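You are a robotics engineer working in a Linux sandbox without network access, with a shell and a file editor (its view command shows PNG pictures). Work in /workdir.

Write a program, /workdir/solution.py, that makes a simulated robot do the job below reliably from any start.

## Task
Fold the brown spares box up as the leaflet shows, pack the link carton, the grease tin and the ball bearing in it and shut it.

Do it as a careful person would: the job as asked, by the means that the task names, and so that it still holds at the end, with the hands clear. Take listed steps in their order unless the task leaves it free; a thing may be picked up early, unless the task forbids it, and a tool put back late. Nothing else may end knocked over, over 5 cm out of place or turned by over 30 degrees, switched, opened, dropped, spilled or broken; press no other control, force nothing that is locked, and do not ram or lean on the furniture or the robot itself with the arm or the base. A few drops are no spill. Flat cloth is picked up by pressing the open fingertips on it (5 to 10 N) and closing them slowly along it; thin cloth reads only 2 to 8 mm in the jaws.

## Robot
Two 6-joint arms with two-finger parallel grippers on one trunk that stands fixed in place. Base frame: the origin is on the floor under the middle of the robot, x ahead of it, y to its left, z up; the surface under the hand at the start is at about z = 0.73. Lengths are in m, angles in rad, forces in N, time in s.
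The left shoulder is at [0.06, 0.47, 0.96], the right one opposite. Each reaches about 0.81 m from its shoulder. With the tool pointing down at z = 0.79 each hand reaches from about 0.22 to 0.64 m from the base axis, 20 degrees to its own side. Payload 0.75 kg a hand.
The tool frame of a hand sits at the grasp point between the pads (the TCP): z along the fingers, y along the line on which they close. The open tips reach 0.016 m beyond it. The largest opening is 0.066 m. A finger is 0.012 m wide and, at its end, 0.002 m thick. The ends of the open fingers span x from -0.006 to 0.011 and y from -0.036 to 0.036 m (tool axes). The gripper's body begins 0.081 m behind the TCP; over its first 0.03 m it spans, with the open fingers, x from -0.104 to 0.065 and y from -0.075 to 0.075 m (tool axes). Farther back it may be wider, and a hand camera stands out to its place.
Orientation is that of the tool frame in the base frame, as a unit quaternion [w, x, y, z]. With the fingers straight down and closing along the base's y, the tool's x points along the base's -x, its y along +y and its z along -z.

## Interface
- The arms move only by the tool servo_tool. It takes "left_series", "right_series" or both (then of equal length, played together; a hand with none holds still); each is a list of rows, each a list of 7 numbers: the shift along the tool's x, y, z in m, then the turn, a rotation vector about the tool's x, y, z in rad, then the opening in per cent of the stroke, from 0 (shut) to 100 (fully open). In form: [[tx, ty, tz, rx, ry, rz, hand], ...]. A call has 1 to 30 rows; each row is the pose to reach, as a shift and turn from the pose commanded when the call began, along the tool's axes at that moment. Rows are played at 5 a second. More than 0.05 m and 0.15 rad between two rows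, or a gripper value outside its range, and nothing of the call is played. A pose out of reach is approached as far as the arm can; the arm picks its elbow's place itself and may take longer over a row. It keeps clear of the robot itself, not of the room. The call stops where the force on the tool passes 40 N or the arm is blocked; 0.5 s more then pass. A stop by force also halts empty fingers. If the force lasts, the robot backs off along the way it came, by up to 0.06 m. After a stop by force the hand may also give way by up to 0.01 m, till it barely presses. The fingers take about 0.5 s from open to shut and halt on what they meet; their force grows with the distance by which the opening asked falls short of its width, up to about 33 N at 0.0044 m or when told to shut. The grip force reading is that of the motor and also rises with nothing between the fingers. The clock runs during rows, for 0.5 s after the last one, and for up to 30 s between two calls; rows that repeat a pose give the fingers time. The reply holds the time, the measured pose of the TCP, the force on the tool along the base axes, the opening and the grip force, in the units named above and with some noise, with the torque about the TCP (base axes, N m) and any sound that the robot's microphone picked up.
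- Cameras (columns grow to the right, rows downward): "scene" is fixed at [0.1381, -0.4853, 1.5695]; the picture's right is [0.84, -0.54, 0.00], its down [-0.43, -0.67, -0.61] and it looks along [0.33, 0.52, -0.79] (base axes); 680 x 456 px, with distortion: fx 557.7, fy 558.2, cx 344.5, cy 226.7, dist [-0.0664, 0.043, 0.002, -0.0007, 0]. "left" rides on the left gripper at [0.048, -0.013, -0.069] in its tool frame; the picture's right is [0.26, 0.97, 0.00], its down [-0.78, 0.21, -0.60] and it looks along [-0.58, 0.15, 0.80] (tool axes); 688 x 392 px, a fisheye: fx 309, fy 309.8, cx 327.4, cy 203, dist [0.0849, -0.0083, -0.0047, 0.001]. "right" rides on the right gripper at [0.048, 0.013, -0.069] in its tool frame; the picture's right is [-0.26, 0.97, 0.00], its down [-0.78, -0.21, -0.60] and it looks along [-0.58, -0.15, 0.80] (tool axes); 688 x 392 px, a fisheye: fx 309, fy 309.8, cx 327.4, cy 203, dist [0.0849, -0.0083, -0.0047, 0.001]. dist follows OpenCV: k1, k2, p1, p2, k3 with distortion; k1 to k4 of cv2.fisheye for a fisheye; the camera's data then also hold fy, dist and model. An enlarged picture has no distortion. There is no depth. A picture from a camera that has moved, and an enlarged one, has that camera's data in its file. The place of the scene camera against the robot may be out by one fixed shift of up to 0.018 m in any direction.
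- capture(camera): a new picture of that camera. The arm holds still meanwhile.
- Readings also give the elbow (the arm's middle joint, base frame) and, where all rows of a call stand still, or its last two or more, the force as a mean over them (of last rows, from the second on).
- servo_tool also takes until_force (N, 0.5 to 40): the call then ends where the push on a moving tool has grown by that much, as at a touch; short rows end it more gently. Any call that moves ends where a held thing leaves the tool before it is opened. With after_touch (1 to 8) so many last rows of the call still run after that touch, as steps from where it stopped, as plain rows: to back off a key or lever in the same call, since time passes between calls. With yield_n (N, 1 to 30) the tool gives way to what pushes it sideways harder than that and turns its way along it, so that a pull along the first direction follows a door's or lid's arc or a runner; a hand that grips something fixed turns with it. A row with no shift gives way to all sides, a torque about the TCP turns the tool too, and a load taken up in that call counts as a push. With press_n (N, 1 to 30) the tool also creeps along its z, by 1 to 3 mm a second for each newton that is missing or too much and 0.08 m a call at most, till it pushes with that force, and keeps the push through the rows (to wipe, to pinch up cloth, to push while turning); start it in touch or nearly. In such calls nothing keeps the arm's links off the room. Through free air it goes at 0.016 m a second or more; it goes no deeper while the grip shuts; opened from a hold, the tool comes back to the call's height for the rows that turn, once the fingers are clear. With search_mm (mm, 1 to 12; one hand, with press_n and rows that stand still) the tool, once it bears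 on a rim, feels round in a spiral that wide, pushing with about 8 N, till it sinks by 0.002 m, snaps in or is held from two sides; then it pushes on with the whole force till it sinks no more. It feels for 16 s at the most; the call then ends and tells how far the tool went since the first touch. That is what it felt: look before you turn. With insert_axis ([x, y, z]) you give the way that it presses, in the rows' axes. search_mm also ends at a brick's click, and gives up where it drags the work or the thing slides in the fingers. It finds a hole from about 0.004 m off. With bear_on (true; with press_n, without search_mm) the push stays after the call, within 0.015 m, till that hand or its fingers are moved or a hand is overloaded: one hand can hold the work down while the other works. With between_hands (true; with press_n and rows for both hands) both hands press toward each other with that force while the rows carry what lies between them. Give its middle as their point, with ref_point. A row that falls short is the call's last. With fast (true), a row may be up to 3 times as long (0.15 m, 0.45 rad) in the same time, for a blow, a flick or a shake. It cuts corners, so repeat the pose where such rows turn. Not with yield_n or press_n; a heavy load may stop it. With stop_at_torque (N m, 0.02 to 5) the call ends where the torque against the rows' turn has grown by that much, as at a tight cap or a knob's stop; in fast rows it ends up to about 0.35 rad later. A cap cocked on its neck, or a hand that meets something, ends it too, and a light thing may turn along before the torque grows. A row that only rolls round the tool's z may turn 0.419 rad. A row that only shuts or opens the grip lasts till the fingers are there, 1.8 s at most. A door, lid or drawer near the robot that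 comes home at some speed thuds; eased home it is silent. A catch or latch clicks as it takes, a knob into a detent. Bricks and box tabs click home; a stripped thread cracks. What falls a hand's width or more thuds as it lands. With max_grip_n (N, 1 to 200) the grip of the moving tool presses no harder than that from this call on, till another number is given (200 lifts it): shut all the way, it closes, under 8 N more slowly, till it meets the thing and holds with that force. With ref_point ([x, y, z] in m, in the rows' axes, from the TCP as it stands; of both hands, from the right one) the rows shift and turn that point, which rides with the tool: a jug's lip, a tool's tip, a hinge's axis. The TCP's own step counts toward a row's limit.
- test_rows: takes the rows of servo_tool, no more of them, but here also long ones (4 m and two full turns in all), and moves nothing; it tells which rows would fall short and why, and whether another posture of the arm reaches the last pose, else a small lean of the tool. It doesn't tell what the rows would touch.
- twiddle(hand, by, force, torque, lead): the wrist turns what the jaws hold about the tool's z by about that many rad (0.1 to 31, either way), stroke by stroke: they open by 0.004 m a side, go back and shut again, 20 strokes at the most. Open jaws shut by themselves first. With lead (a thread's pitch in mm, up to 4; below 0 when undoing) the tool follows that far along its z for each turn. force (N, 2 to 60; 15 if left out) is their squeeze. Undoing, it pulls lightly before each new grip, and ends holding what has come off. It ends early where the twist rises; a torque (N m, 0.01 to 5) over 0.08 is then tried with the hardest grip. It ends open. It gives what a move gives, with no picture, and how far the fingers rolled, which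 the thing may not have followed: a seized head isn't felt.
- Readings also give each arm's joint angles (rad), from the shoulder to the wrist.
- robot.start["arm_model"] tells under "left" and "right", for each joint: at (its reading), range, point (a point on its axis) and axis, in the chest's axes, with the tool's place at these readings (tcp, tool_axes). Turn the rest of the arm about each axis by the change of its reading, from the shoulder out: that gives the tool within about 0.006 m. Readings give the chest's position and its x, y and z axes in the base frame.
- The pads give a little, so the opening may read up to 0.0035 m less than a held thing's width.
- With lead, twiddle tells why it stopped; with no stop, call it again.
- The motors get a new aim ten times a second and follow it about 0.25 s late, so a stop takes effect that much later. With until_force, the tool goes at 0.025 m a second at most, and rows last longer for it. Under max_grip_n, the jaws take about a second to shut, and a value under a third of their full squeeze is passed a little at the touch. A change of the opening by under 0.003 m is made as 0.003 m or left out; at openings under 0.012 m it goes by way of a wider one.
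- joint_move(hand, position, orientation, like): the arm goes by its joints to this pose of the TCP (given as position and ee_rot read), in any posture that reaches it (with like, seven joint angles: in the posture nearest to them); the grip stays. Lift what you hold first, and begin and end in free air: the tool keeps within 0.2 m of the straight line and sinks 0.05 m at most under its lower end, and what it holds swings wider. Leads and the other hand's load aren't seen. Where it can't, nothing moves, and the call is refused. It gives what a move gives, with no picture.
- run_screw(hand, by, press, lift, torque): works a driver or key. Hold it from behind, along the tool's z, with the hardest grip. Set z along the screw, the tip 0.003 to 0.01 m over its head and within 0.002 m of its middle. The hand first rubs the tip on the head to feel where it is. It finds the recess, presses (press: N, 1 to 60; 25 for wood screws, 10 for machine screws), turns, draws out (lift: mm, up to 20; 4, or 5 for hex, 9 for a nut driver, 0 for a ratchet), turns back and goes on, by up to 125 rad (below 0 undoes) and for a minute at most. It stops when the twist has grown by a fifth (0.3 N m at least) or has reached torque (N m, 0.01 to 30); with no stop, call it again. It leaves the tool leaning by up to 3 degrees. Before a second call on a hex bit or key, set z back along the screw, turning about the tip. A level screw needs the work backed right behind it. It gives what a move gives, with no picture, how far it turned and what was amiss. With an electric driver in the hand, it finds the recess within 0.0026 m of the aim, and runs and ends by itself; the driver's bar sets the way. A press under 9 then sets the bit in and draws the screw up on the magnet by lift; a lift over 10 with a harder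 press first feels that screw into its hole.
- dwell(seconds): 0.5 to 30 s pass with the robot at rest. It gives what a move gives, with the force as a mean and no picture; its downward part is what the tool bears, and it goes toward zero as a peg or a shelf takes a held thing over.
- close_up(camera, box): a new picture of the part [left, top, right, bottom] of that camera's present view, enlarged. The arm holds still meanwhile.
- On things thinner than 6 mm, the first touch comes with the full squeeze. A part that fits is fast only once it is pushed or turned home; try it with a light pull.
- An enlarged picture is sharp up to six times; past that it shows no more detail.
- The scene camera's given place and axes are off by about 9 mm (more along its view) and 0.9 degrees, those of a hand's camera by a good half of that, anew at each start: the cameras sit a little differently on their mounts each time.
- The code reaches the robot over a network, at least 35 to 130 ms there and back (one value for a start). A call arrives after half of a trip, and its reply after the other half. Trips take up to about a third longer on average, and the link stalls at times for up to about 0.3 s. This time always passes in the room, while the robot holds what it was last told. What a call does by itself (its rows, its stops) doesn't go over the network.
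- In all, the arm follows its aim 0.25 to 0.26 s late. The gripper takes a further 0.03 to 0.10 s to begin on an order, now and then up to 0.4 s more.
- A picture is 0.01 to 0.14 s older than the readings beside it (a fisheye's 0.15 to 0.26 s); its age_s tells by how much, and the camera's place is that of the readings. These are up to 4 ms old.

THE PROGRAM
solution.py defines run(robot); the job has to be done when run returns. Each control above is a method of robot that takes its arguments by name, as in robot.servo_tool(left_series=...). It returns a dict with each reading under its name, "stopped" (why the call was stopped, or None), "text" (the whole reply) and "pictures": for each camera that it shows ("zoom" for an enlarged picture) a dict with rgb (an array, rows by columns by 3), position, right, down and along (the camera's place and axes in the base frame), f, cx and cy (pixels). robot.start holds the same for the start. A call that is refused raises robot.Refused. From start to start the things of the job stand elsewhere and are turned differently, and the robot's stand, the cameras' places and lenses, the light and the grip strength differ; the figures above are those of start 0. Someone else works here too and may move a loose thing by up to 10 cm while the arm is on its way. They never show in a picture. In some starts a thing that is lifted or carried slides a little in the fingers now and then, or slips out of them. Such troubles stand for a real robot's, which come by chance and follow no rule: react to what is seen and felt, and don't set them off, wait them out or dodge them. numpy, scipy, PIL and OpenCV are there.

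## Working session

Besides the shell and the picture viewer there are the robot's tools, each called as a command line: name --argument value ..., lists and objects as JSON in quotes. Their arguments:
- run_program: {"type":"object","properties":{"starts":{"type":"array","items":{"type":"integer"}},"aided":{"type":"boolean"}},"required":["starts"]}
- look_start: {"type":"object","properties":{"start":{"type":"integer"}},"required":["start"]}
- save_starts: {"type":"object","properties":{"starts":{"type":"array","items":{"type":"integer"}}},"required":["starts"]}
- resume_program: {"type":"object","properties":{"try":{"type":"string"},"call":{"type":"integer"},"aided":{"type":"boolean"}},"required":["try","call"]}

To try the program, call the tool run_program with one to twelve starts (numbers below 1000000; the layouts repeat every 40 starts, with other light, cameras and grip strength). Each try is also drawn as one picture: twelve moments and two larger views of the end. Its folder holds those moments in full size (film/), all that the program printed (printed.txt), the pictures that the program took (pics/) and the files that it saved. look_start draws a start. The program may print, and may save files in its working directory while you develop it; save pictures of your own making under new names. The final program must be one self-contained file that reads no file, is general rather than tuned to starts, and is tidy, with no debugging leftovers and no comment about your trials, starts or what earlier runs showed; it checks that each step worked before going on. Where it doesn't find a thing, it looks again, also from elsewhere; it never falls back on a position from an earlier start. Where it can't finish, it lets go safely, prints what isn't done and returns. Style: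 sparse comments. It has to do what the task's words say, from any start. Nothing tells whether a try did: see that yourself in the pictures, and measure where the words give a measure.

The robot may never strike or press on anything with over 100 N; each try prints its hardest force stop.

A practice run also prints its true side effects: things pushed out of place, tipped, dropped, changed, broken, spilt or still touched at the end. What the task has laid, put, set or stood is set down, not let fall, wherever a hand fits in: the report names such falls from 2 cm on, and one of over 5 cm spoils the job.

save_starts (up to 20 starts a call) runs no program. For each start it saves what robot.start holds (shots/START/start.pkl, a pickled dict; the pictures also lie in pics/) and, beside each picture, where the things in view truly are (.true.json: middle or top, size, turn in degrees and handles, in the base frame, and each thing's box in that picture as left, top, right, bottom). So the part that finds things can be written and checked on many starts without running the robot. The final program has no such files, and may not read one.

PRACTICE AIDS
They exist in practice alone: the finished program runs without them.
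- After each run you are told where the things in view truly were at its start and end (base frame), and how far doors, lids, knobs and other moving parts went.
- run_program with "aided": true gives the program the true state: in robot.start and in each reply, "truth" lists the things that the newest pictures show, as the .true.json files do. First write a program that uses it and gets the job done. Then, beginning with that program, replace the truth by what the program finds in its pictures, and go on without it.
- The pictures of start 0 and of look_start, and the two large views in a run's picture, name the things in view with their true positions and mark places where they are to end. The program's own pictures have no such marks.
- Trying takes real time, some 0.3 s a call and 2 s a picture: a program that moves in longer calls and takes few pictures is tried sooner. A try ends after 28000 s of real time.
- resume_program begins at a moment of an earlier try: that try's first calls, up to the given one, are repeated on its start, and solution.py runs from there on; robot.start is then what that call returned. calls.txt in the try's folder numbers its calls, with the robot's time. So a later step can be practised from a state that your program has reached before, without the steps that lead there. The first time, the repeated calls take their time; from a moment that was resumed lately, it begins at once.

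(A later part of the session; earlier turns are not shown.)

```bash
cd /workdir/dev; cat sight.py things.py kin.py rig.py
```

```text
RANGES = {'side-': (-3, 150), 'side+': (-3, 150), 'bear-': (-70, 140), 'bear+': (-70, 140), 'fear-': (-70, 140), 'fear+': (-70, 140),
          'front': (0, 96), 'bend': (-3, 186), 'back': (0, 93), 'lid': (-3, 99), 'wing-': (-3, 150), 'wing+': (-3, 150), 'flap': (-3, 120)}
LINKED = {'side-': ('bear-', 'fear-'), 'side+': ('bear+', 'fear+'), 'front': ('bend',), 'back': ('lid',)}


def hinges(angles):
    """Shares the inner wall's bend between its two creases, which lie too close together to be told apart."""
    top = np.interp(angles['bend'], (-20, 20, 50, 68, 110, 180, 200), (-3, 3, 36, 48, 55, 90, 100))
    return {**angles, 'top': top, 'inner': angles['bend'] - top}


def contour_samples(spacing=10.0):
    """Points along each panel's cut edges and crease: panel number, place, outward normal, whether cut. And a map of the panels."""
    out, chart = [], np.full((300, 560), 255, np.uint8)
    for j, (parent, at, axis, outline, cut) in enumerate(PANELS.values()):
        V = np.array(outline, float)
        cv2.fillPoly(chart, [np.round((V + (150, 205))[:, ::-1] * 8).astype(np.int32)], j, shift=3)
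        for i, (a, b) in enumerate(zip(V, np.roll(V, -1, 0))):
            if i in cut or (parent and np.abs((np.array([a, b]) - at) @ [axis[1], -axis[0]]).max() < 0.1):
                n = unit([b[1] - a[1], a[0] - b[0]])
                n *= np.sign(n @ (a - V.mean(0)))
                m = max(1, round(np.linalg.norm(b - a) / spacing))
                out += [(j, [*(a + (b - a) * (k + 0.5) / m) / 1000, CARD / 2000, 1], [*n, 0, 0], i in cut) for k in range(m)]
    return [np.array(column) for column in zip(*out)] + [chart]


OWNER, SPOT, OUTWARD, CUT, CHART = contour_samples()


def normed(v):
    return v / np.maximum(np.linalg.norm(v, axis=-1, keepdims=True), 1e-9)


def placed_panels(box, angles):
    return box @ np.stack(np.broadcast_arrays(*panel_frames(hinges(angles)).values()), -3).reshape(-1, len(PANELS), 4, 4)


def first_hit(F, eye, P):
    """How far behind each point (m) the ray through it first meets a panel."""
    F, d = F.astype(np.float32), (P - eye).astype(np.float32)
    e = ((eye.astype(np.float32) - F[..., None, :3, 3]) @ F[..., :3, :3] * 1000 + np.float32([150.5, 205.5, -CARD / 2])).swapaxes(-1, -2)
    local = F[..., :3, :3].swapaxes(-1, -2) @ d.swapaxes(-1, -2)[:, None]
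    t = -e[:, :, 2] / (local[:, :, 2] + 1e-9)
    x, y = (np.clip(e[:, :, k] + t * local[:, :, k], 0, CHART.shape[k] - 1).astype(np.int32) for k in (0, 1))
    t[(CHART[x, y] != np.arange(len(PANELS))[:, None]) | (t < 0)] = np.inf
    return (t.min(1) / 1000 - 1) * np.linalg.norm(d, axis=-1)


class Sight:
    """A picture, prepared for judging how well a shape of the box fits it."""

    def __init__(self, cam):
        self.cam, self.eye = cam, cam.T[:3, 3]
        im = cv2.GaussianBlur(cam.rgb.astype(np.float32), (0, 0), 0.8) + 3
        warmth = np.log(im[..., 0] / im[..., 2])
        card, _ = card_mask(cam.rgb)
        warmth -= np.median(warmth[card]) if card.any() else 0.55
        card = np.clip(warmth / 0.3 + 1.3, 0, 1) * np.clip(3.5 - warmth / 0.2, 0, 1) * np.clip((im[..., 0] / im[..., 1] - 0.92) / 0.1, 0, 1)
        light = np.log(im.mean(2) + 10)
        gx, gy = np.gradient(light, axis=1), np.gradient(light, axis=0)
        self.steps = cv2.GaussianBlur(np.dstack([gx * gx, gx * gy, gy * gy]), (0, 0), 1.1)
        rows, cols = np.indices(light.shape)
        self.shown = (in_picture(cam, np.dstack([cols, rows])) & ~cam.hidden).astype(np.float32)
        self.card = {blur: cv2.GaussianBlur(card * self.shown, (0, 0), blur) / (cv2.GaussianBlur(self.shown, (0, 0), blur) + 1e-4) for blur in (0.5, 3, 8)}

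    def contours(self, F):
        """Each edge point where the picture should show it, the way out of its panel, and what lies beyond it: 1 the room, 2 card, 0 not to be seen."""
        own = F[:, OWNER]
        P, N, Z = (own @ SPOT[..., None])[..., :3, 0], (own @ OUTWARD[..., None])[..., :3, 0], own[..., :3, 2]
        out = normed(np.cross(P - self.eye, np.cross(N, Z)))
        out *= np.where((out * N).sum(-1, keepdims=True) < 0, -1, 1)
        here, beyond = np.split(first_hit(F, self.eye, np.concatenate([P, P + out * 0.004], 1)), 2, 1)
        kind = (here > -0.002) * np.where(np.isinf(beyond), 1, 2 * (beyond > 0.008))
        rim = (kind == 1) | ~CUT | (((P - self.eye) * N).sum(-1) > 0)
        return P + out * (np.abs((out * Z).sum(-1)) * rim * CARD / 2000)[..., None], out, kind

    def pixels(self, P, out):
        uv = self.cam.project(P)
        return uv, normed(self.cam.project(P + out * 0.001) - uv)

    def step(self, uv, n):
        J = sample(self.steps, uv)
        return np.sqrt(np.maximum(J[..., 0] * n[..., 0] ** 2 + 2 * J[..., 1] * n[..., 0] * n[..., 1] + J[..., 2] * n[..., 1] ** 2, 0))

    def evidence(self, P, out, kind, blur=0.5):
        """For each edge point, how strongly the picture bears it out."""
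        uv, n = self.pixels(P, out)
        inside, outside = (sample(self.card[blur], uv + n * k * (blur + 1.2)) for k in (-1, 1))
        fit = inside - outside
        if blur < 1:
            step = self.step(uv, n)
            fit = np.where(kind == 1, fit, inside * outside * step**2 / (step**2 + 0.03**2))
        return (fit - 0.3) * sample(self.shown, uv) * ((kind == 1) | (kind > 0) & (blur < 1))

    def find_edges(self, P, out, kind, reach):
        """Where the picture shows the edge near each point, with its direction and a weight."""
        uv, n = self.pixels(P, out)
        steps = np.arange(-reach - 1, reach + 1.1, 0.5)
        line = uv[:, None] + steps[:, None] * n[:, None]
        card = sample(self.card[0.5], line)
        step = self.step(line, n[:, None]) * card
        at, size = steepest(np.where(kind[:, None] == 1, card, -(np.cumsum(step, 1) - step / 2) * 2) , steps)
        weight = np.clip(size / 0.15 - 0.4, 0, 1) * np.where(kind == 1, 1, 0.5 * (kind == 2)) * sample(self.shown, line).min(1)
        return uv + n * at[:, None], n, weight


def support(sights, box, angles):
    F = placed_panels(box, angles)
    return sum(s.evidence(*s.contours(F)) for s in sights)


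def shift_box(sights, box, angles, reach, turn, blur):
    """The best place of the box in this shape, on a grid round box."""
    shifts = np.linspace(-reach, reach, 2 * int(reach * 700 / blur) + 1)
    x, y = (g.ravel() for g in np.meshgrid(shifts, shifts))
    moves = np.column_stack([x, y, 0 * x])[:, None]
    best = (-np.inf, box)
    for yaw in np.linspace(-turn, turn, 2 * int(turn * 2.4 / blur) + 1):
        turned, score = box @ planar(0, 0, yaw, 0), 0
        for s in sights:
            P, out, kind = (v[0] for v in s.contours(placed_panels(turned, angles)))
            score = score + (s.evidence(P[kind == 1] + moves, out[kind == 1], kind[kind == 1], blur)).sum(1)
        if np.max(score) > best[0]:
            best = (np.max(score), frame(p=moves[np.argmax(score), 0]) @ turned)
    return best[1]


def scan_hinges(sights, box, angles, guesses, names, thorough):
    """Tries each hinge through its range, and linked ones together. An angle far from all guesses needs more evidence."""
    def scan(*groups):
        grids = np.meshgrid(*[values for _, values in groups])
        trial = {name: grid.ravel() for (linked, _), grid in zip(groups, grids) for name in linked}
        doubt = sum(np.min([np.minimum(np.abs(a - g[name]) / 5, 5) for g in guesses], 0) for name, a in trial.items())
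        parts = [{name: a[i:i + 100] for name, a in trial.items()} for i in range(0, len(doubt), 100)]
        best = np.argmax(np.concatenate([support(sights, box, {**angles, **part}).sum(1) for part in parts]) - doubt)
        angles.update({name: a[best] for name, a in trial.items()})

    angles = dict(angles)
    for name in names:
        children = [n for n in LINKED.get(name, ()) if n in names]
        if children and thorough:
            scan(([name], np.arange(*RANGES[name], 3)), (children, np.arange(*RANGES[children[0]], 5)))
        scan(([name], np.r_[np.arange(*RANGES[name], 3), angles[name], [g[name] for g in guesses]]))
        if len(children) == 1 and angles[name] > 5:
            scan(*[([n], angles[n] + np.arange(-15, 16, 3)) for n in (name, *children)])
    return angles


def refine_box(sights, box, angles, reaches, names=()):
    """Least squares on the edges: the box's place, its angles and a little slack for each camera."""
    prior = np.r_[0.02, 0.02, 0.1, np.full(len(names), 0.12), np.tile([0.001] * 3 + [0.005] * 3, len(sights))]

    def unpack(x):
        return box @ planar(x[0], x[1], np.degrees(x[2]), 0), {**angles, **{n: angles[n] + np.degrees(a) for n, a in zip(names, x[3:])}}

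    def residual(x):
        F = placed_panels(*unpack(x))[0]
        out = []
        for s, slack, (k, local, seen, n, weight) in zip(sights, x[3 + len(names):].reshape(-1, 6), found):
            uv = s.cam.pixels((inv(s.cam.T @ nudge(slack)) @ F[OWNER[k]] @ local)[:, :3, 0])
            out.append(((seen - uv) * n).sum(1) * weight)
        return np.concatenate(out)

    x = np.zeros(len(prior))
    for reach in reaches:
        F, found = placed_panels(*unpack(x)), []
        for s, slack in zip(sights, x[3 + len(names):].reshape(-1, 6)):
            P, out, kind = (v[0] for v in s.contours(F))
            seen, n, weight = s.find_edges(apply(s.cam.T @ inv(nudge(slack)) @ inv(s.cam.T), P), out, kind, reach)
            k = weight > 0.1
            found.append((k, np.linalg.solve(F[0, OWNER[k]], np.insert(P[k], 3, 1, 1)[..., None]), seen[k], n[k], weight[k]))
        x, _ = gauss_newton(residual, x, prior, max(1.0, reach / 3), 2)
    return unpack(x)


def fit_box(cams, box, guesses, names):
    """The box's place and the named angles in these pictures, and the share of its visible edges that they bear out."""
    def coarse(B, angles, wide):
        B = shift_box(sights, B, angles, 0.14, 40, 8) if wide else B
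        B, _ = refine_box(sights, shift_box(sights, B, angles, 0.03, 6, 3), angles, (5, 3))
        return support(sights, B, angles).sum(), B, angles

    def fine(B, angles, thorough):
        for full in (thorough, False):
            B, angles = refine_box(sights, B, scan_hinges(sights, B, angles, guesses, names, full), (3, 2), names)
        F = placed_panels(B, angles)
        fits = np.concatenate([s.evidence(*s.contours(F))[0] for s in sights])
        return fits.sum(), B, hinges(angles), np.sum(fits > 0.1) / max(np.sum(fits != 0), 60)

    def best(results):
        return max(results, key=lambda r: r[0])

    sights = [Sight(cam) for cam in cams]
    found = fine(*best(coarse(box, g, False) for g in guesses)[1:], False)
    if found[3] < 0.6:
        found = best([found, fine(*best(coarse(box, g, True) for g in guesses)[1:], False)])
    if found[3] < 0.93 and len(names) > 7:
        found = best([found, fine(*found[1:3], True), fine(box, guesses[0], True)])
    return found[1:]
def top_view(cam, image, x, y, height):
    """An image as it would lie on a level plane, at the points of a grid, and where the camera sees that plane."""
    uv = cam.project(np.stack([*np.meshgrid(x, y, indexing='ij'), np.full((len(x), len(y)), TABLE + height)], -1))
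    return sample(image.astype(np.float32), uv), in_picture(cam, uv) & (sample(cam.hidden.astype(np.float32), uv) < 0.5)


def outlines(mask):
    return cv2.findContours(np.ascontiguousarray(mask, np.uint8), cv2.RETR_EXTERNAL, cv2.CHAIN_APPROX_SIMPLE)[0]


def filled(mask):
    mask = cv2.morphologyEx(np.ascontiguousarray(mask, np.uint8), cv2.MORPH_CLOSE, np.ones((3, 3)))
    return cv2.drawContours(mask, outlines(mask), -1, 1, cv2.FILLED)


def find_bearing(cam, x, y):
    a, b, v = chroma(cam.rgb)
    grey = np.clip(1.5 - np.hypot(a - 0.03, b) / 0.2, 0, 1)
    light, shown = top_view(cam, np.log(cam.rgb.mean(2) + 20), x, y, HEIGHT)
    r = np.hypot(*np.mgrid[-23:24, -23:24])
    ring = ((r > 10) & (r < 23.2)).astype(np.float32)
    steel = cv2.GaussianBlur(((r < 13) | (r > 20.3)).astype(np.float32), (0, 0), 1)
    steel = (steel - np.average(steel, weights=ring)) * ring

    def mean(image, weights=ring):
        return cv2.filter2D(image.astype(np.float32), -1, (weights / ring.sum()).astype(np.float32))

    spread = np.sqrt(np.maximum(mean(light**2) - mean(light) ** 2, 0) + 0.003)
    score = mean(light, steel) / spread / np.sqrt(np.average(steel**2, weights=ring))
    score *= (mean(shown) > 0.85) * (mean(top_view(cam, grey, x, y, HEIGHT)[0]) > 0.4)
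    i, j = np.unravel_index(score.argmax(), score.shape)
    return planar(x[i], y[j], 0) if score[i, j] > 0.55 else None


def find_thing(cam, name, near, right):
    """Where a thing lies on the table, if the picture shows all of it."""
    x, y = np.arange(near - 0.03, near + 0.5, 0.001), np.arange(right - 0.03, 0.3, 0.001)
    if name == BEARING:
        return find_bearing(cam, x, y)
    a, b, v = chroma(cam.rgb)
    table = card_mask(cam.rgb)[1] & ~cam.hidden
    a0, b0, v0 = (np.median(c[table]) for c in (a, b, v)) if table.any() else (-0.2, -0.2, 100)
    colour = (v > 0.2 * v0) * ((b0 - b) * (a > a0 + 0.15) / 3.5 if name == CARTON else a0 - a)
    views = [np.multiply(*top_view(cam, colour, x, y, height)).T for height in (0.002, HEIGHT)]
    best, size = (6, None), np.array(THINGS[name]['size']) * 1000
    for level in (0.08, 0.12, 0.18):
        for outline in outlines(filled(views[0] > level) & filled(views[1] > level)):
            (i, j), (length, width), yaw = cv2.minAreaRect(outline)
            miss = np.abs(np.sort([length, width])[::-1] + 1 - size).max()
            fill = cv2.contourArea(outline) / max(length * width, 1)
            if miss < best[0] and abs(fill - (0.95 if name == CARTON else 0.78)) < 0.11:
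                best = (miss, planar(x[0] + i / 1000, y[0] + j / 1000, yaw + 90 * (length < width)))
    return best[1]
class Chain:
    """One arm's six joints, from the robot's own description."""

    def __init__(self, start, hand):
        m = start['arm_model'][hand]
        self.used = [i for i, a in enumerate(m['axis']) if np.any(a)]
        chest = frame(np.array(start['chest axes'], float).T, start['chest position'])
        self.at = np.array(m['at'])[self.used]
        self.range = np.array(m['range'])[self.used]
        self.point = apply(chest, np.array(m['point'])[self.used])
        self.axis = np.array([unit(chest[:3, :3] @ m['axis'][i]) for i in self.used])
        self.tool = chest @ frame(Rot.from_matrix(np.array(m['tool_axes']).T).as_matrix(), m['tcp'])
        self.shoulder = self.point[1]

    def forward(self, q):
        """Tool pose, and each joint's point and axis."""
        T = np.eye(4)
        points, dirs = np.zeros((2, 6, 3))
        for i in range(6):
            points[i], dirs[i] = T[:3, :3] @ self.point[i] + T[:3, 3], T[:3, :3] @ self.axis[i]
            R = cv2.Rodrigues(self.axis[i] * (q[i] - self.at[i]))[0]
            T = T @ frame(R, self.point[i] - R @ self.point[i])
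        return T @ self.tool, points, dirs

    def jacobian(self, q):
        T, points, dirs = self.forward(q)
        return T, np.vstack([np.cross(dirs, T[:3, 3] - points).T, dirs.T])

    def weight(self, q):
        """About the torque that the arm's own weight puts on each joint."""
        T, P, D = self.forward(q)
        parts = (((P[1] + P[2]) / 2, 7.8, 1), ((P[2] + P[4]) / 2, 8.8, 3), (0.6 * P[4] + 0.4 * T[:3, 3], 10.8, 5))
        return sum((np.cross(c - P, [0, 0, -w]) * D).sum(1) * (np.arange(6) <= last) for c, w, last in parts)

    def solve(self, goal, q):
        """Joint angles near q for this pose, and what is missing (m, with 0.2 m a radian)."""
        q = np.array(q, float)
        w = np.array([1, 1, 1, 0.2, 0.2, 0.2])
        for _ in range(40):
            T, J = self.jacobian(q)
            e = np.r_[goal[:3, 3] - T[:3, 3], cv2.Rodrigues(goal[:3, :3] @ T[:3, :3].T)[0][:, 0]] * w
            if np.linalg.norm(e) < 2e-4:
                break
            J = J * w[:, None]
            d = np.linalg.solve(J.T @ J + 1e-4 * np.eye(6), J.T @ e)
            q = np.clip(q + d * min(1, 0.3 / np.abs(d).max()), self.range[:, 0] + 0.03, self.range[:, 1] - 0.03)
            q[2] = max(q[2], 0.25)
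        return q, np.linalg.norm(e)
HANDS = ('left', 'right')
STROKE = 0.066
DOWN = np.array([0.0, 0.0, -1.0])
STIFFNESS = np.array([68.0, 240.0, 220.0, 60.0, 130.0, 30.0])
SAG = np.array([0, 2.23, 2.5, 10.7, 6.3, 0]) / 1000
PLAY = np.array([4.8, 3.0, 5.7, 2.7, 2.4, 5.4]) / 1000
DRAG = np.array([0, 1.14, 0.7, 0, 0, 0]) / 1000


class Trouble(Exception):
    pass


def stride(A, B, step, turn):
    return max(np.linalg.norm(A[:3, 3] - B[:3, 3]) / step, np.linalg.norm(rotvec(A[:3, :3].T @ B[:3, :3])) / turn)


def subdivide(rows, sizes):
    counts = np.maximum(np.ceil(sizes - 0.02), 1)
    return [(blend(A, B, s), a + (b - a) * s, e + (f - e) * s)
            for (A, a, e), (B, b, f), n in zip(rows, rows[1:], counts) for s in np.arange(1, n + 1) / n]


class Arm:
    """Turns true poses of a hand into the poses that its readings and orders use, and back."""

    def __init__(self, start, hand):
        self.hand = hand
        self.chain = Chain(start, hand)
        self.offset, self.lean, self.trim = np.zeros((3, 6))
        self.mount, self.lens = MOUNT[hand], Camera(start['pictures'][hand])
        self.read(start)
        self.resume(start)
        self.grip = self.gap

    def read(self, reply):
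        h = self.hand
        self.q = self.chain.solve(read_pose(reply, h), np.array(reply[h + '_joint angles'])[self.chain.used])[0]
        self.gap = reply[h + '_finger_gap']
        self.force = np.array(reply[h + '_force'])

    def resume(self, reply):
        self.cmd, self.goal, self.push, self.adrift = read_pose(reply, self.hand), self.pose(), np.zeros(3), True

    def pose(self):
        return self.chain.forward(self.q + self.offset)[0]

    def orders(self, rows):
        """For rows of true pose, opening and push: what to ask of the soft joints, with a lead for their sag and friction."""
        out, lean, cmd = [], self.lean, self.cmd
        q = last = self.q + self.offset
        for T, gap, push in rows:
            q, miss = self.chain.solve(T, q)
            if miss > 0.004:
                raise Trouble(f'the {self.hand} hand cannot reach {T[:3, 3].round(3)}')
            torque, weight = self.chain.jacobian(q)[1][:3].T @ push, self.chain.weight(q)
            want = q + torque / STIFFNESS
            lean = np.clip(lean + (want - last) / 0.002, -1, 1)
            q_cmd = want - self.offset + self.trim - SAG * weight + lean * (PLAY + DRAG * np.abs(weight - torque))
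            before, cmd = cmd, self.chain.forward(q_cmd)[0]
            size = max(stride(before, cmd, 0.047, 0.142), np.abs(want - last).max() / 0.17)
            out.append(dict(cmd=cmd, lean=lean, goal=T, grip=gap, push=push, size=size))
            last = want
        return out


class Rig:
    clicks = 0

    def __init__(self, robot):
        self.robot = robot
        self.arms = {h: Arm(robot.start, h) for h in HANDS}
        self.reply = robot.start

    def take(self, reply):
        self.reply = reply
        self.clicks += sum(line.count('click') for line in reply['text'].splitlines() if line.startswith('heard'))
        for arm in self.arms.values():
            arm.read(reply)

    def anchor(self, hand):
        """Gives the present order once more in absolute terms, so that later shifts count from a known pose."""
        arm = self.arms[hand]
        x, y, z, w = Rot.from_matrix(arm.cmd[:3, :3]).as_quat().tolist()
        self.take(self.robot.joint_move(hand=hand, position=arm.cmd[:3, 3].tolist(), orientation=[w, x, y, z],
                                        like=self.reply[hand + '_joint angles']))
        arm.adrift = False

    def play(self, paths, step=0.025, turn=0.1, hold=0, carrying=False, **options):
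        """Moves the hands through equally long lists of (true pose, opening in m, push in N)."""
        rows = {}
        for h, path in paths.items():
            rows[h] = [(self.arms[h].goal, self.arms[h].grip, self.arms[h].push)]
            for T, gap, push in path:
                rows[h].append((T, rows[h][-1][1] if gap is None else gap, np.zeros(3) if push is None else np.array(push, float)))
        sizes = [[max(stride(A, B, step, turn), 0.1) + np.linalg.norm(f - e) / 6 for (A, _, e), (B, _, f) in zip(r, r[1:])] for r in rows.values()]
        rows = {h: subdivide(r, np.max(sizes, 0)) + r[-1:] * hold for h, r in rows.items()}
        while rows[h]:
            sizes = np.max([[o['size'] for o in self.arms[h].orders(r)] for h, r in rows.items()], 0)
            rows = {h: subdivide([(self.arms[h].goal, self.arms[h].grip, self.arms[h].push)] + r, sizes) for h, r in rows.items()}
            orders = {h: self.arms[h].orders(r[:30]) for h, r in rows.items()}
            series = {}
            for h in paths:
                steps = [(inv(self.arms[h].cmd) @ o['cmd'], o['grip']) for o in orders[h]]
                series[h + '_series'] = [[*D[:3, 3].tolist(), *rotvec(D[:3, :3]).tolist(), float(np.clip(100 * gap / STROKE, 0, 100))]
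                                         for D, gap in steps]
            reply = self.robot.servo_tool(**series, **options)
            short = re.search(r'.*out of reach.*', reply['text'])
            stop = reply['stopped'] or (short[0] if short else '')
            row = re.search(r'row (\d+)', stop)
            done = min(int(row[1]), len(orders[h])) if row else len(orders[h])
            self.take(reply)
            for h in paths:
                vars(self.arms[h]).update(orders[h][done - 1])
                if stop:
                    self.arms[h].resume(reply)
            if stop and (carrying or 'left the tool' not in stop):
                raise Trouble(stop)
            rows = {h: r[min(done, len(r) - bool(stop)):] for h, r in rows.items()}

    def move(self, hand, *goals, gap=None, push=None, **options):
        self.play({hand: [g if isinstance(g, tuple) else (g, gap, push) for g in goals]}, **options)

    def settle(self, hand, T, gap=None, tolerance=0.0015, tries=2, **options):
        """Goes to a pose in free air and takes out what the arm lags."""
        arm = self.arms[hand]
        self.move(hand, T, gap=gap, **options)
        for _ in range(tries):
            if np.linalg.norm(T[:3, 3] - arm.pose()[:3, 3]) < tolerance:
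                break
            arm.trim = arm.trim + 0.6 * (arm.chain.solve(T, arm.q)[0] - arm.q - arm.offset)
            self.move(hand, T)

    def hand_picture(self, hand):
        self.take(self.robot.capture(camera=hand))
        cam, arm = Camera(self.reply['pictures'][hand]), self.arms[hand]
        cam.T, cam.hidden = arm.pose() @ arm.mount, finger_shadow(cam, arm.mount, arm.gap)
        return cam
```

```bash
cd /workdir/dev; cat calib.py moves.py eyes.py pack.py
```

```text
PARK = {h: frame(axes(DOWN, [0, 1, 0]), [0.27, 0.52 * k, 1.0]) for h, k in zip(HANDS, (1, -1))}


def yaw_of(T):
    return np.degrees(np.arctan2(T[1, 0], T[0, 0]))


def watch_pose(arm, target, offset):
    """The pose that shows the hand camera a point from this offset, in the part of the picture above the fingers."""
    offset = np.asarray(offset, float)
    aim = arm.mount[:3, :3] @ [0, -0.27, 0.96]
    R = axes(-offset, np.cross(DOWN, offset)) @ axes(aim, AY).T
    return frame(R, target + offset - R @ arm.mount[:3, 3])


def view_poses(arm, box, count):
    """Reachable poses in free air that show the hand camera much of the blank, with the wrist's angles well spread."""
    rng = np.random.default_rng(0)
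    cam = arm.lens
    hidden = finger_shadow(cam, arm.mount, STROKE).astype(np.float32)
    outline = apply(box, np.column_stack([EDGES[1] / 1000, np.zeros(len(EDGES[1]))]))
    body = [[x, y, z] for x in (-0.105, 0.065) for y in (-0.075, 0.075) for z in (-0.08, -0.13)] + [[0, 0, -0.24]]
    found = []
    for _ in range(4000):
        roll = rng.uniform(-1.6, 1.6)
        R = axes([rng.uniform(-0.5, 0.8), rng.uniform(-0.9, 0.9), -1], [np.sin(roll), np.cos(roll), 0])
        T = frame(R, [rng.uniform(0.25, 0.5), box[1, 3] + rng.uniform(-0.22, 0.3), rng.uniform(0.82, 0.92)])
        P = apply(T, body)
        if (P[:, 0].min() < 0.2 and P[:, 2].min() < 0.88) or P[:, 0].max() > 0.55:
            continue
        if np.linalg.norm(apply(T, [0, 0, -0.2]) - arm.chain.shoulder) > 0.58:
            continue
        uv = cam.pixels(apply(inv(T @ arm.mount), outline))
        if np.sum(in_picture(cam, uv, 25) & (sample(hidden, uv[None])[0] < 0.5)) < 140:
            continue
        q, miss = arm.chain.solve(T, arm.q)
        if miss < 1e-3 and q[4] > 0.55 and abs(q[3]) < 1.0 and abs(q[5]) < 2.3:
            found.append((T, q))
            if len(found) == 50:
                break
    if len(found) < count:
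        raise Trouble(f'the {arm.hand} hand finds no good views of the blank')
    Q = np.array([q for _, q in found]) * [2, 1.5, 1, 1.2, 1, 0.6]
    chosen = [int(np.argmin(np.linalg.norm(Q - Q.mean(0), axis=1)))]
    while len(chosen) < count:
        chosen.append(int(np.argmax(np.linalg.norm(Q[:, None] - Q[chosen], axis=2).min(1))))
    return [found[i][0] for i in chosen[:1] + sorted(chosen[1:], key=lambda i: Q[i, 5])]


def solve_calibration(rig, views, mounts, box):
    """Joint offsets, camera mounts and the blank's place that explain all views of it."""
    views = [v for v in views if v['points'] >= 60]
    if not views:
        return box

    def unpack(x):
        parts = {h: (x[3 + 12 * i:9 + 12 * i], mounts[h] @ nudge(x[9 + 12 * i:15 + 12 * i])) for i, h in enumerate(HANDS)}
        return box @ planar(x[0], x[1], np.degrees(x[2]), 0), parts

    def residual(x):
        B, parts = unpack(x)
        out = []
        for v in views:
            offset, mount = parts[v['hand']]
            D = inv(v['T']) @ inv(rig.arms[v['hand']].chain.forward(v['q'] + offset)[0] @ mount) @ B
            out.append(v['weight'] @ np.r_[D[:3, 3], cv2.Rodrigues(D[:3, :3])[0][:, 0]])
        return np.concatenate(out)

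    prior = np.r_[0.03, 0.03, 0.05, ([0.025, 0.02, 0.02, 0.05, 0.05, 0.05] + [0.001] * 3 + [0.005] * 3) * 2]
    x = np.zeros(27)
    for scale in (12, 4, 2):
        x, _ = gauss_newton(residual, x, prior, scale, 2)
    B, parts = unpack(x)
    for h, (offset, mount) in parts.items():
        rig.arms[h].offset, rig.arms[h].mount = offset, mount
    for v, r in zip(views, residual(x).reshape(-1, 6)):
        v['miss'] = np.linalg.norm(r)
    return B


def fit_view(rig, view, box, search):
    arm, cam = rig.arms[view['hand']], view['cam']
    cam.T = arm.chain.forward(view['q'] + arm.offset)[0] @ arm.mount
    hidden = finger_shadow(cam, arm.mount, STROKE)
    if search:
        place, _ = search_blank(cam, box[:2, 3], 0.07, yaw_of(box) + np.arange(-8, 9, 2))
        T, cov, n = fit_flat(cam, inv(cam.T) @ planar(*place), hidden)
    else:
        T, cov, n = fit_flat(cam, inv(cam.T) @ box, hidden, (5, 3, 2))
    if n >= view.get('points', 0) * 0.9:
        view.update(T=T, points=n, miss=np.inf)
        if n:
            view['weight'] = np.linalg.cholesky(np.linalg.inv(2 * cov + np.diag([3e-4] * 3 + [1e-3] * 3) ** 2)).T


def spot_blank(rig):
    """The flat blank's rough place, from the scene camera or else from a hand's."""
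    for hand in (None, *HANDS):
        if hand:
            offset = [-0.1, 0.2 if hand == 'left' else -0.2, 0.3]
            rig.move(hand, watch_pose(rig.arms[hand], np.array([0.42, 0.16, TABLE]), offset), hold=1)
            cam = rig.hand_picture(hand)
            rig.move(hand, PARK[hand])
        else:
            cam = Camera(rig.robot.capture(camera='scene')['pictures']['scene'])
        place, score = search_blank(cam, (0.42, 0.1), 0.25, range(-50, 51, 2))
        if score > 0.3:
            return planar(*place)
    raise Trouble('the blank is not in view')


def calibrate(rig):
    """Finds the blank and learns from it where the hands and their cameras truly are."""
    rig.play({h: [(PARK[h], STROKE, None)] for h in HANDS}, step=0.035)
    for h in HANDS:
        rig.anchor(h)
    for _ in range(3):
        box, views, mounts = spot_blank(rig), [], dict(MOUNT)
        for h, arm in rig.arms.items():
            fits = []
            for T in view_poses(arm, box, 8):
                rig.move(h, T, step=0.035, turn=0.12, hold=1)
                view = dict(hand=h, cam=rig.hand_picture(h), q=arm.q)
                if not fits or max(f[1] for f in fits) < 0.97:
                    fits.append(fit_mount(view['cam'], h, arm.gap))
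                    arm.mount = mounts[h] = max(fits, key=lambda f: f[1])[0]
                fit_view(rig, view, box, True)
                views.append(view)
            rig.move(h, PARK[h], step=0.035, turn=0.12)
        for _ in range(2):
            box = solve_calibration(rig, views, mounts, box)
            for view in views:
                fit_view(rig, view, box, False)
        box = solve_calibration(rig, views, mounts, box)
        rig.views = [(v['hand'][0], v['points'], round(v['miss'], 1)) for v in views]
        agreed = all(sum(v['miss'] < 8 for v in views if v['hand'] == h) >= 6 for h in HANDS)
        for arm in rig.arms.values():
            arm.offset = arm.offset * agreed
            arm.goal = arm.pose()
        if agreed:
            return box
    raise Trouble('the views of the blank do not agree')
AX, AY = np.array([1.0, 0.0, 0.0]), np.array([0.0, 1.0, 0.0])
WRIST, REACH = 0.216, 0.555
FRICTION = 0.42
ACROSS = {'left': AX, 'right': -AX}


def stance(close, tilt=0.0, lean=0.0):
    """Tool axes that close along close, with the hand tilted to its camera's side and then leant toward close."""
    R = axes(DOWN, close)
    return rot(np.cross(UP, close), lean) @ rot(np.cross(UP, R[:, 0]), tilt) @ R


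def fingertip(R, k, gap):
    """From the TCP to the middle of finger k's end (0: between the fingers), at the height of its lower corner."""
    return R @ [0.0033, k * gap / 2, TIP] - UP * 0.00485 * abs(R[2, 0])


class Hands(Rig):
    """Moves that are given in mm in the box's frame."""
    holder = None

    def at(self, p, R, k=0, gap=0.0):
        return self.box @ frame(R, np.asarray(p, float) / 1000 - fingertip(R, k, gap))

    def tip(self, hand, k=0):
        T = inv(self.box) @ self.arms[hand].pose()
        return (T[:3, 3] + fingertip(T[:3, :3], k, self.arms[hand].gap)) * 1000

    def force(self, f):
        return self.box[:3, :3] @ np.asarray(f, float)

    def above(self, hand, T, height):
        """A pose raised to this height over the table, and drawn in where the arm would be at full stretch."""
        T = frame(T[:3, :3], [*T[:2, 3], max(TABLE + height, T[2, 3])])
        d = apply(T, [0, 0, TIP - WRIST]) - self.arms[hand].chain.shoulder
        return frame(p=-unit(d * [1, 1, 0]) * max(np.linalg.norm(d) - 0.595, 0)) @ T

    def travel(self, hand, T, gap=None, height=0.11):
        """Up, across and down to a pose."""
        arm = self.arms[hand]
        if np.linalg.norm(arm.goal[:2, 3] - T[:2, 3]) < 0.012:
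            height = 0
        up, over = (self.above(hand, A, height) for A in (arm.goal, T))
        arm.trim = np.zeros(6)
        if arm.adrift:
            self.move(hand, up)
            self.anchor(hand)
        self.move(hand, (up, None, None), (over, gap, None), (T, gap, None), step=0.03, turn=0.12)

    def park(self, *hands):
        for hand in hands:
            if not np.allclose(self.arms[hand].goal, PARK[hand]):
                self.travel(hand, PARK[hand], STROKE, 0.16)

    def press(self, hand, T, force, gap=None):
        """Sets the fingertips down where T expects the surface, and bears on it."""
        arm = self.arms[hand]
        self.travel(hand, frame(p=UP * 0.025) @ T, gap)
        self.settle(hand, frame(p=UP * 0.007) @ T)
        self.move(hand, frame(p=DOWN * 0.002) @ T, step=0.005, hold=1)
        C = frame(T[:3, :3], arm.pose()[:3, 3])
        if force:
            self.move(hand, C, push=DOWN * force, hold=1)
        return C

    def lift_off(self, hand, by=0.02):
        arm = self.arms[hand]
        C = frame(arm.goal[:3, :3], arm.pose()[:3, 3])
        self.move(hand, C, frame(p=UP * by) @ C, step=0.012)

    def let_go(self):
        """The holding hand leaves the box along its fingers."""
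        if self.holder:
            hand, self.holder = self.holder[0], None
            self.lift_off(hand, 0.008)
            self.move(hand, self.arms[hand].goal @ frame(p=[0, 0, -0.03]), step=0.015)

    def back_off(self):
        """Both hands let go of whatever they touch."""
        holding, self.holder = self.holder and self.holder[0], None
        for hand in sorted(HANDS, key=lambda h: h == holding):
            arm = self.arms[hand]
            if arm.pose()[2, 3] < TABLE + 0.2:
                T = arm.pose()
                self.move(hand, T, gap=min(arm.gap + 0.012, STROKE), hold=2, max_grip_n=200)
                self.move(hand, T @ frame(p=[0, 0, -0.04]), step=0.012)

    def attempt(self, act, *args):
        """Does something that may be stopped on the way; the next look tells what came of it."""
        try:
            act(*args)
        except (Trouble, self.robot.Refused) as trouble:
            self.note(f'TROUBLE {trouble}')
            self.back_off()

    def shove(self, jobs):
        """Slides what the fingertips bear on till they truly are there. jobs: for each hand, its goal and how hard it bears down."""
        def miss(hand):
            return (jobs[hand][0] - self.arms[hand].pose())[:3, 3] * [1, 1, 0]

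        aims = {h: goal for h, (goal, _) in jobs.items()}
        ways = {h: miss(h) / max(np.linalg.norm(miss(h)), 0.012) for h in jobs}
        for _ in range(3):
            self.play({h: [(aims[h], None, jobs[h][1] * (DOWN + FRICTION * ways[h]))] for h in jobs}, step=0.012, turn=0.04, hold=1)
            self.note('    shove miss ' + ' '.join(f'{(miss(h) * 1000).round()[:2]} F {self.arms[h].force}' for h in jobs))
            if all(miss(h) @ ways[h] < 0.003 for h in jobs):
                break
            aims = {h: frame(p=np.clip(miss(h), -0.015, 0.015)) @ aims[h] for h in jobs}

    def drag(self, goal):
        """Slides the box under the left fingertips. To turn it, the right hand has to help."""
        tilt = max(self.least_tilt('left', apply(B, [0, 0.175, 0]), AX, 16) for B in (self.box, goal))
        self.hold('left', (0, 175), stance(AX, tilt), 18, STROKE)
        left = self.holder
        if np.linalg.norm((goal - self.box)[:2, 3]) > 0.004:
            self.shove({'left': (planar(*goal[:2, 3], yaw_of(self.box)) @ inv(left[2]), 18)})
            self.follow()
        walled = 'front' not in self.loose
        if abs(yaw_of(inv(goal) @ self.box)) > 2 and (walled or self.angles['bend'] < 40):
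            if walled:
                self.grip_front()
            elif self.angles['side-'] < 30:
                spot = apply(self.box, [0, -0.105, 0])
                close = np.cross(self.arms['right'].chain.shoulder - spot, UP)
                self.hold('right', (0, -105), self.box[:3, :3].T @ stance(close, self.least_tilt('right', spot, close)), 18)
            else:
                self.hold('right', (0, -50), stance(-AX, 42), 18)
            self.shove({h: (goal @ inv(held), force) for h, force, held in (left, self.holder)})
            self.release_front() if walled else self.let_go()
            self.holder = left
            self.follow()
        self.let_go()

    def grip_front(self, x=-30):
        R = stance(AY, 35)
        self.travel('right', self.at([x, -83, 68], R), 0.035)
        self.settle('right', self.at([x, -83, 60], R))
        self.move('right', self.at([x, -83, 28], R), step=0.012, hold=1)
        self.move('right', self.arms['right'].goal, gap=0, hold=4, max_grip_n=20)
        self.holder = ('right', 4, inv(self.arms['right'].pose()) @ self.box)

    def release_front(self):
        self.holder = None
        self.move('right', self.arms['right'].goal, gap=0.03, hold=1, max_grip_n=200)
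        clear = self.arms['right'].goal @ frame(p=[0, 0, -0.045])
        self.move('right', clear, frame(p=[0, -0.1, 0]) @ clear)

    def least_tilt(self, hand, p, close, least=0):
        d = self.arms[hand].chain.shoulder - p
        return next((t for t in range(least, 44, 2) if np.linalg.norm(d + stance(close, t)[:, 2] * WRIST) < REACH), 44)

    def follow(self):
        hand, _, held = self.holder
        B = self.arms[hand].pose() @ held
        self.box = planar(*B[:2, 3], yaw_of(B))

    def pry(self, close, hinge, out, length, tilt=0, dip=2.7):
        """Raises a flat panel: one finger bears on the card behind the crease, the other squeezes the edge, and the hand rolls."""
        arm, out = self.arms['left'], np.asarray(out, float)
        k = -int(np.sign(np.dot(close, out)))
        span = min(length + 19, 66) / 1000
        spot = np.r_[hinge, CARD] + (length + 3.5 - span * 1000) * out
        load = DOWN * 26 - self.force(out * 4)

        def pose(lean, gap):
            return self.at(spot, stance(close, tilt, k * lean), k, gap)

        self.press('left', pose(-dip, span), 0, span)
        spot = self.tip('left', k)
        self.move('left', pose(-dip, span), push=load, hold=1)
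        self.move('left', pose(-dip, span - 0.002), gap=0, push=load, hold=3, max_grip_n=9)
        self.move('left', *[pose(0.1 * i - dip, span - 0.0035) for i in range(1, 9)], gap=0, push=load)
        spot, held = self.tip('left', k), arm.gap
        for leans, pace in (((4, 10, 16), 0.015), ((25, 34, 42), 0.035)):
            if arm.gap * 1000 < length + 3:
                break
            self.move('left', *[pose(a, held - 0.001 * length * (a / 140) ** 2) for a in leans], gap=0, push=load, turn=pace)
        R = arm.goal[:3, :3]
        T = frame(R, apply(self.box, self.tip('left', k) / 1000) - fingertip(R, k, STROKE))
        self.move('left', T, gap=STROKE, push=DOWN * 20, hold=2, max_grip_n=200)
        self.lift_off('left', 0.03)

    def against(self, name, angles, spot, R, k=0, gap=0.0, level=False):
        """The pose in which finger k (0: both) just touches the outside of a panel, its tip level with a spot of it."""
        F = panel_frames(angles)[name]
        T = frame(R, apply(F, np.r_[spot, 0] / 1000) - R @ [0.0033, k * gap / 2, TIP])
        V = np.array([finger_hull(gap, side) for side in ([k] if k else [-1, 1])])
        s = np.linspace(0, 1, 40)[:, None, None, None]
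        P = apply(inv(F) @ T, (V[:, :4] * (1 - s) + V[:, 4:8] * s).reshape(-1, 3))
        way = -unit(F[:3, 2] * [1, 1, not level])
        hull = ConvexHull(np.array(PANELS[name][3]) / 1000).equations
        faces = np.vstack([np.insert(hull, 2, 0, axis=1), [0, 0, -1, 0]])
        depth = -(P @ faces[:, :3].T + faces[:, 3])
        shift = (depth / np.maximum(faces[:, :3] @ F[:3, :3].T @ way, 1e-6))[depth[:, :-1].min(1) > 0].min(1).max()
        return self.box @ frame(p=shift * way) @ T

    def hold(self, hand, spot, R, force=20, gap=0.0):
        self.press(hand, self.at([*spot, CARD], R), force, gap)
        self.holder = (hand, force, inv(self.arms[hand].pose()) @ self.box)

    def work(self, hand, rows, **options):
        """Moves one hand through rows of (pose, opening, push) while the holding hand bears against the push."""
        other, force, _ = self.holder
        stay = self.arms[other].goal
        self.play({hand: rows, other: [(stay, None, DOWN * force - (0 if f is None else f * [0.7, 0.7, 0])) for _, _, f in rows]}, **options)
        self.follow()
def table_edges(cams):
    """How far the table top reaches toward the robot (x) and to its right (y)."""
    x, y = np.arange(0.2, 0.62, 0.004), np.arange(-0.42, 0.2, 0.004)
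    P = np.stack([*np.meshgrid(x, y, indexing='ij'), np.full((len(x), len(y)), TABLE)], -1)
    top = seen = 0
    for cam in cams:
        card, table = card_mask(cam.rgb)
        uv = cam.project(P)
        shown = in_picture(cam, uv) & (sample((cam.hidden | card).astype(np.float32), uv) < 0.5)
        top, seen = top + shown * sample(table.astype(np.float32), uv), seen + shown
    right = np.argmax(top[x > 0.38].sum(0) > 0.3 * seen[x > 0.38].sum(0) + 5)
    near = np.argmax(top[:, right + 3:].sum(1) > 0.6 * seen[:, right + 3:].sum(1) + 5)
    return x[near], y[right]


class Eyes(Hands):
    def watch(self, focus, hands):
        """Pictures of the box from both ends, and from different sides of its middle."""
        target = np.clip(apply(self.box, [0, focus / 1000, 0.02]), [0.37, -0.14, 0], [0.47, 0.3, 1])
        rows = {}
        for h in hands:
            arm, k = self.arms[h], 1 if h == 'left' else -1
            aside = -0.085 if len(hands) == 1 else -0.15 if k * target[1] < 0 else -0.01
            up = self.above(h, arm.goal, 0.13)
            arm.trim = np.zeros(6)
            if arm.adrift:
                self.move(h, up)
                self.anchor(h)
            rows[h] = [(up, None, None), (watch_pose(arm, target, [aside, 0.22 * k, 0.25]), STROKE, None)]
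        self.play(rows, step=0.035, turn=0.12, hold=1)
        cams = [self.hand_picture(h) for h in hands]
        if len(hands) == 2:
            self.play({h: [(PARK[h], STROKE, None)] for h in hands}, step=0.04, turn=0.12)
        return cams

    def look(self, focus=0, hands=HANDS):
        """Brings the box's place and angles up to date, with what the last step should have done as a second guess."""
        guesses = [self.angles] + [{**self.angles, **self.hoped}] * bool(self.hoped)
        self.hoped = {}
        for aim in (focus, focus + 40, focus - 60, focus + 100):
            box, angles, fit = fit_box(self.watch(aim, hands), self.box, guesses, self.loose)
            self.note(f'    fit {fit:.2f}')
            if fit > 0.55:
                near = stride(box, self.box, 0.04, 0.2) < 1
                self.box, self.angles = box, angles
                if self.holder:
                    self.holder = (*self.holder[:2], inv(self.arms[self.holder[0]].pose()) @ box)
                if near:
                    return
        raise Trouble('the box is not to be seen')
def radius(name):
    return np.hypot(*THINGS[name]['size']) / 2 if name == CARTON else THINGS[name]['size'][0] / 2


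def off_segment(p, a, b):
    t = np.clip((p - a) @ (b - a) / max((b - a) @ (b - a), 1e-9), 0, 1)
    return np.linalg.norm(p - a - np.multiply.outer(t, b - a), axis=-1)


def plan_rake(places, card, near, right):
    """The fewest straight slides, past the card and one another, that leave the things clear of the box's way and in easy reach."""
    names, r = list(places), [radius(n) for n in places]
    far, row = min(0.575, near + 0.29), max(right + 0.034, -0.24)
    xs = np.linspace(max(near + 0.045, 0.3), far - 0.012, 5)
    spots = np.array([*places.values(), *[(x, row) for x in xs], *[(x, y) for x in xs[::2] for y in (-0.14, -0.07)], (far + 0.06, row)])

    def stowed(state):
        P = spots[list(state)]
        return all(P[i, 1] < max(row + 0.01, -0.205) and 0.275 < P[i, 0] < far and
                   all(np.linalg.norm(P[i] - P[j]) > r[i] + r[j] + 0.012 for j in range(i)) for i in range(len(P)))

    def passes(a, b, points, room):
        return off_segment(points, spots[a], spots[b]).min() >= min(room + 0.012, np.linalg.norm(points - spots[a], axis=1).min() - 0.002)

    queue, seen = [(0.0, tuple(range(len(names))), ())], set()
    while queue:
        cost, state, moves = heapq.heappop(queue)
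        if state in seen:
            continue
        seen.add(state)
        if stowed(state):
            return [(names[i], spots[b]) for i, b in moves]
        for i, a in enumerate(state):
            for b in range(len(names), len(spots)):
                after = state[:i] + (b,) + state[i + 1:]
                if after not in seen and passes(a, b, card, r[i]) and all(passes(a, b, spots[[c]], r[i] + r[j]) for j, c in enumerate(state) if j != i):
                    heapq.heappush(queue, (cost + 0.3 + np.linalg.norm(spots[a] - spots[b]), after, moves + ((i, b),)))
    return None


# Points on the table, and the right hand camera's offset from them.
OVERVIEWS = [((0.47, -0.2), (-0.06, -0.18, 0.29)), ((0.46, -0.24), (-0.18, -0.04, 0.28)), ((0.45, -0.08), (-0.12, -0.14, 0.26)),
             ((0.58, -0.24), (-0.18, -0.06, 0.24)), ((0.34, -0.12), (-0.03, -0.12, 0.26)), ((0.55, -0.04), (-0.14, -0.18, 0.24))]


class Packer(Eyes):
    def fingers_at(self, p, height, R):
        return frame(R, [*p[:2], TABLE + height] - fingertip(R, 0, 0))

    def overview(self, target, offset):
        self.travel('right', watch_pose(self.arms['right'], np.r_[target, TABLE + HEIGHT], offset), STROKE, 0.13)
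        return self.hand_picture('right')

    def find_things(self, names, inside=False):
        """Looks from one place after another till all these things have been seen."""
        into_box = [(apply(self.box, [x, 0, 0])[:2], (-0.04, -0.08, 0.25)) for x in (0, 0.05)]
        found = {}
        for view in into_box + OVERVIEWS if inside else OVERVIEWS + into_box:
            cam = self.overview(*view)
            found.update({n: T for n in names if n not in found and (T := find_thing(cam, n, *self.edges)) is not None})
            if len(found) == len(names):
                self.things.update(found)
                return
        raise Trouble('cannot find the ' + ' or the '.join(n for n in names if n not in found))

    def hover(self, name, stance_for):
        """Brings the open fingers over a thing and looks again. Gives its place and the stance, or None if it has moved."""
        T, R = self.things[name], stance_for(self.things[name])
        height = 0.075 if np.abs(apply(inv(self.box), T[:3, 3])[:2]).max() < 0.15 and self.angles['front'] > 12 else HEIGHT + 0.04
        self.travel('right', self.fingers_at(T[:3, 3], height, R) @ frame(p=[0.012, 0, 0]), STROKE, 0.085)
        seen = find_thing(self.hand_picture('right'), name, *self.edges)
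        if seen is not None and np.linalg.norm((seen - T)[:2, 3]) < 0.012:
            return seen[:2, 3], stance_for(seen)
        return None

    def rake(self, name, goal):
        """Slides a thing over the table under two fingertips."""
        def tilted(T):
            close = np.cross(self.arms['right'].chain.shoulder - T[:3, 3], UP)
            return stance(close, max(self.least_tilt('right', p + UP * HEIGHT, close) for p in (T[:3, 3], np.r_[goal, TABLE])))

        if found := self.hover(name, tilted):
            start, R = found
            C = self.press('right', self.fingers_at(start, HEIGHT, R), 5, 0.028)
            self.shove({'right': (frame(p=np.r_[goal - start, 0]) @ C, 6)})
            self.lift_off('right')

    def stow(self, names=tuple(THINGS)):
        """Slides the things out of the box's way and into easy reach."""
        for _ in range(10):
            self.find_things(names)
            card = apply(self.box, (placed_panels(np.eye(4), self.angles)[0, OWNER] @ SPOT[..., None])[:, :3, 0])[:, :2]
            plan = plan_rake({n: self.things[n][:2, 3] for n in names}, card, *self.edges)
            if not plan:
                return
            self.note(f'rake {plan[0][0]} {self.things[plan[0][0]][:2, 3].round(3)} {plan[0][1].round(2)}')
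            self.attempt(self.rake, *plan[0])

    def holds(self, name):
        return abs(self.arms['right'].gap - THINGS[name]['size'][1]) < 0.005

    def carry(self, goal):
        """Takes what the right hand holds to a pose, just clear of the walls."""
        up, over, close = (frame(T[:3, :3], [*T[:2, 3], goal[2, 3] + z]) for T, z in ((self.arms['right'].goal, 0.066), (goal, 0.066), (goal, 0.024)))
        self.move('right', up, over, step=0.015, turn=0.07, carrying=True)
        self.move('right', close, step=0.012, carrying=True)
        self.move('right', goal, step=0.006, hold=1, carrying=True)

    def put_in(self, name):
        arm, thing = self.arms['right'], THINGS[name]
        if found := self.hover(name, lambda T: stance(T[:3, 1] * np.sign(T[:3, 1] @ [-0.5, 0.87, 0]) if name == CARTON else AY, 12)):
            p, R = found
            source = self.fingers_at(p, 0.002, R)
            self.move('right', self.fingers_at(p, HEIGHT + 0.025, R))
            self.settle('right', self.fingers_at(p, HEIGHT + 0.008, R))
            self.move('right', source, step=0.008, hold=1)
            self.move('right', source, gap=0, hold=6, max_grip_n=thing['grip'])
            try:
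                if self.holds(name):
                    self.carry(self.at([*thing['spot'], 4], stance(AY, 12)))
            except Trouble as trouble:
                self.note(f'CARRY {trouble}')
                if self.holds(name):
                    self.carry(source)
            self.move('right', arm.goal, gap=thing['size'][1] + 0.009, hold=2, max_grip_n=200)
            self.move('right', self.above('right', arm.goal, 0.095), step=0.02)
```

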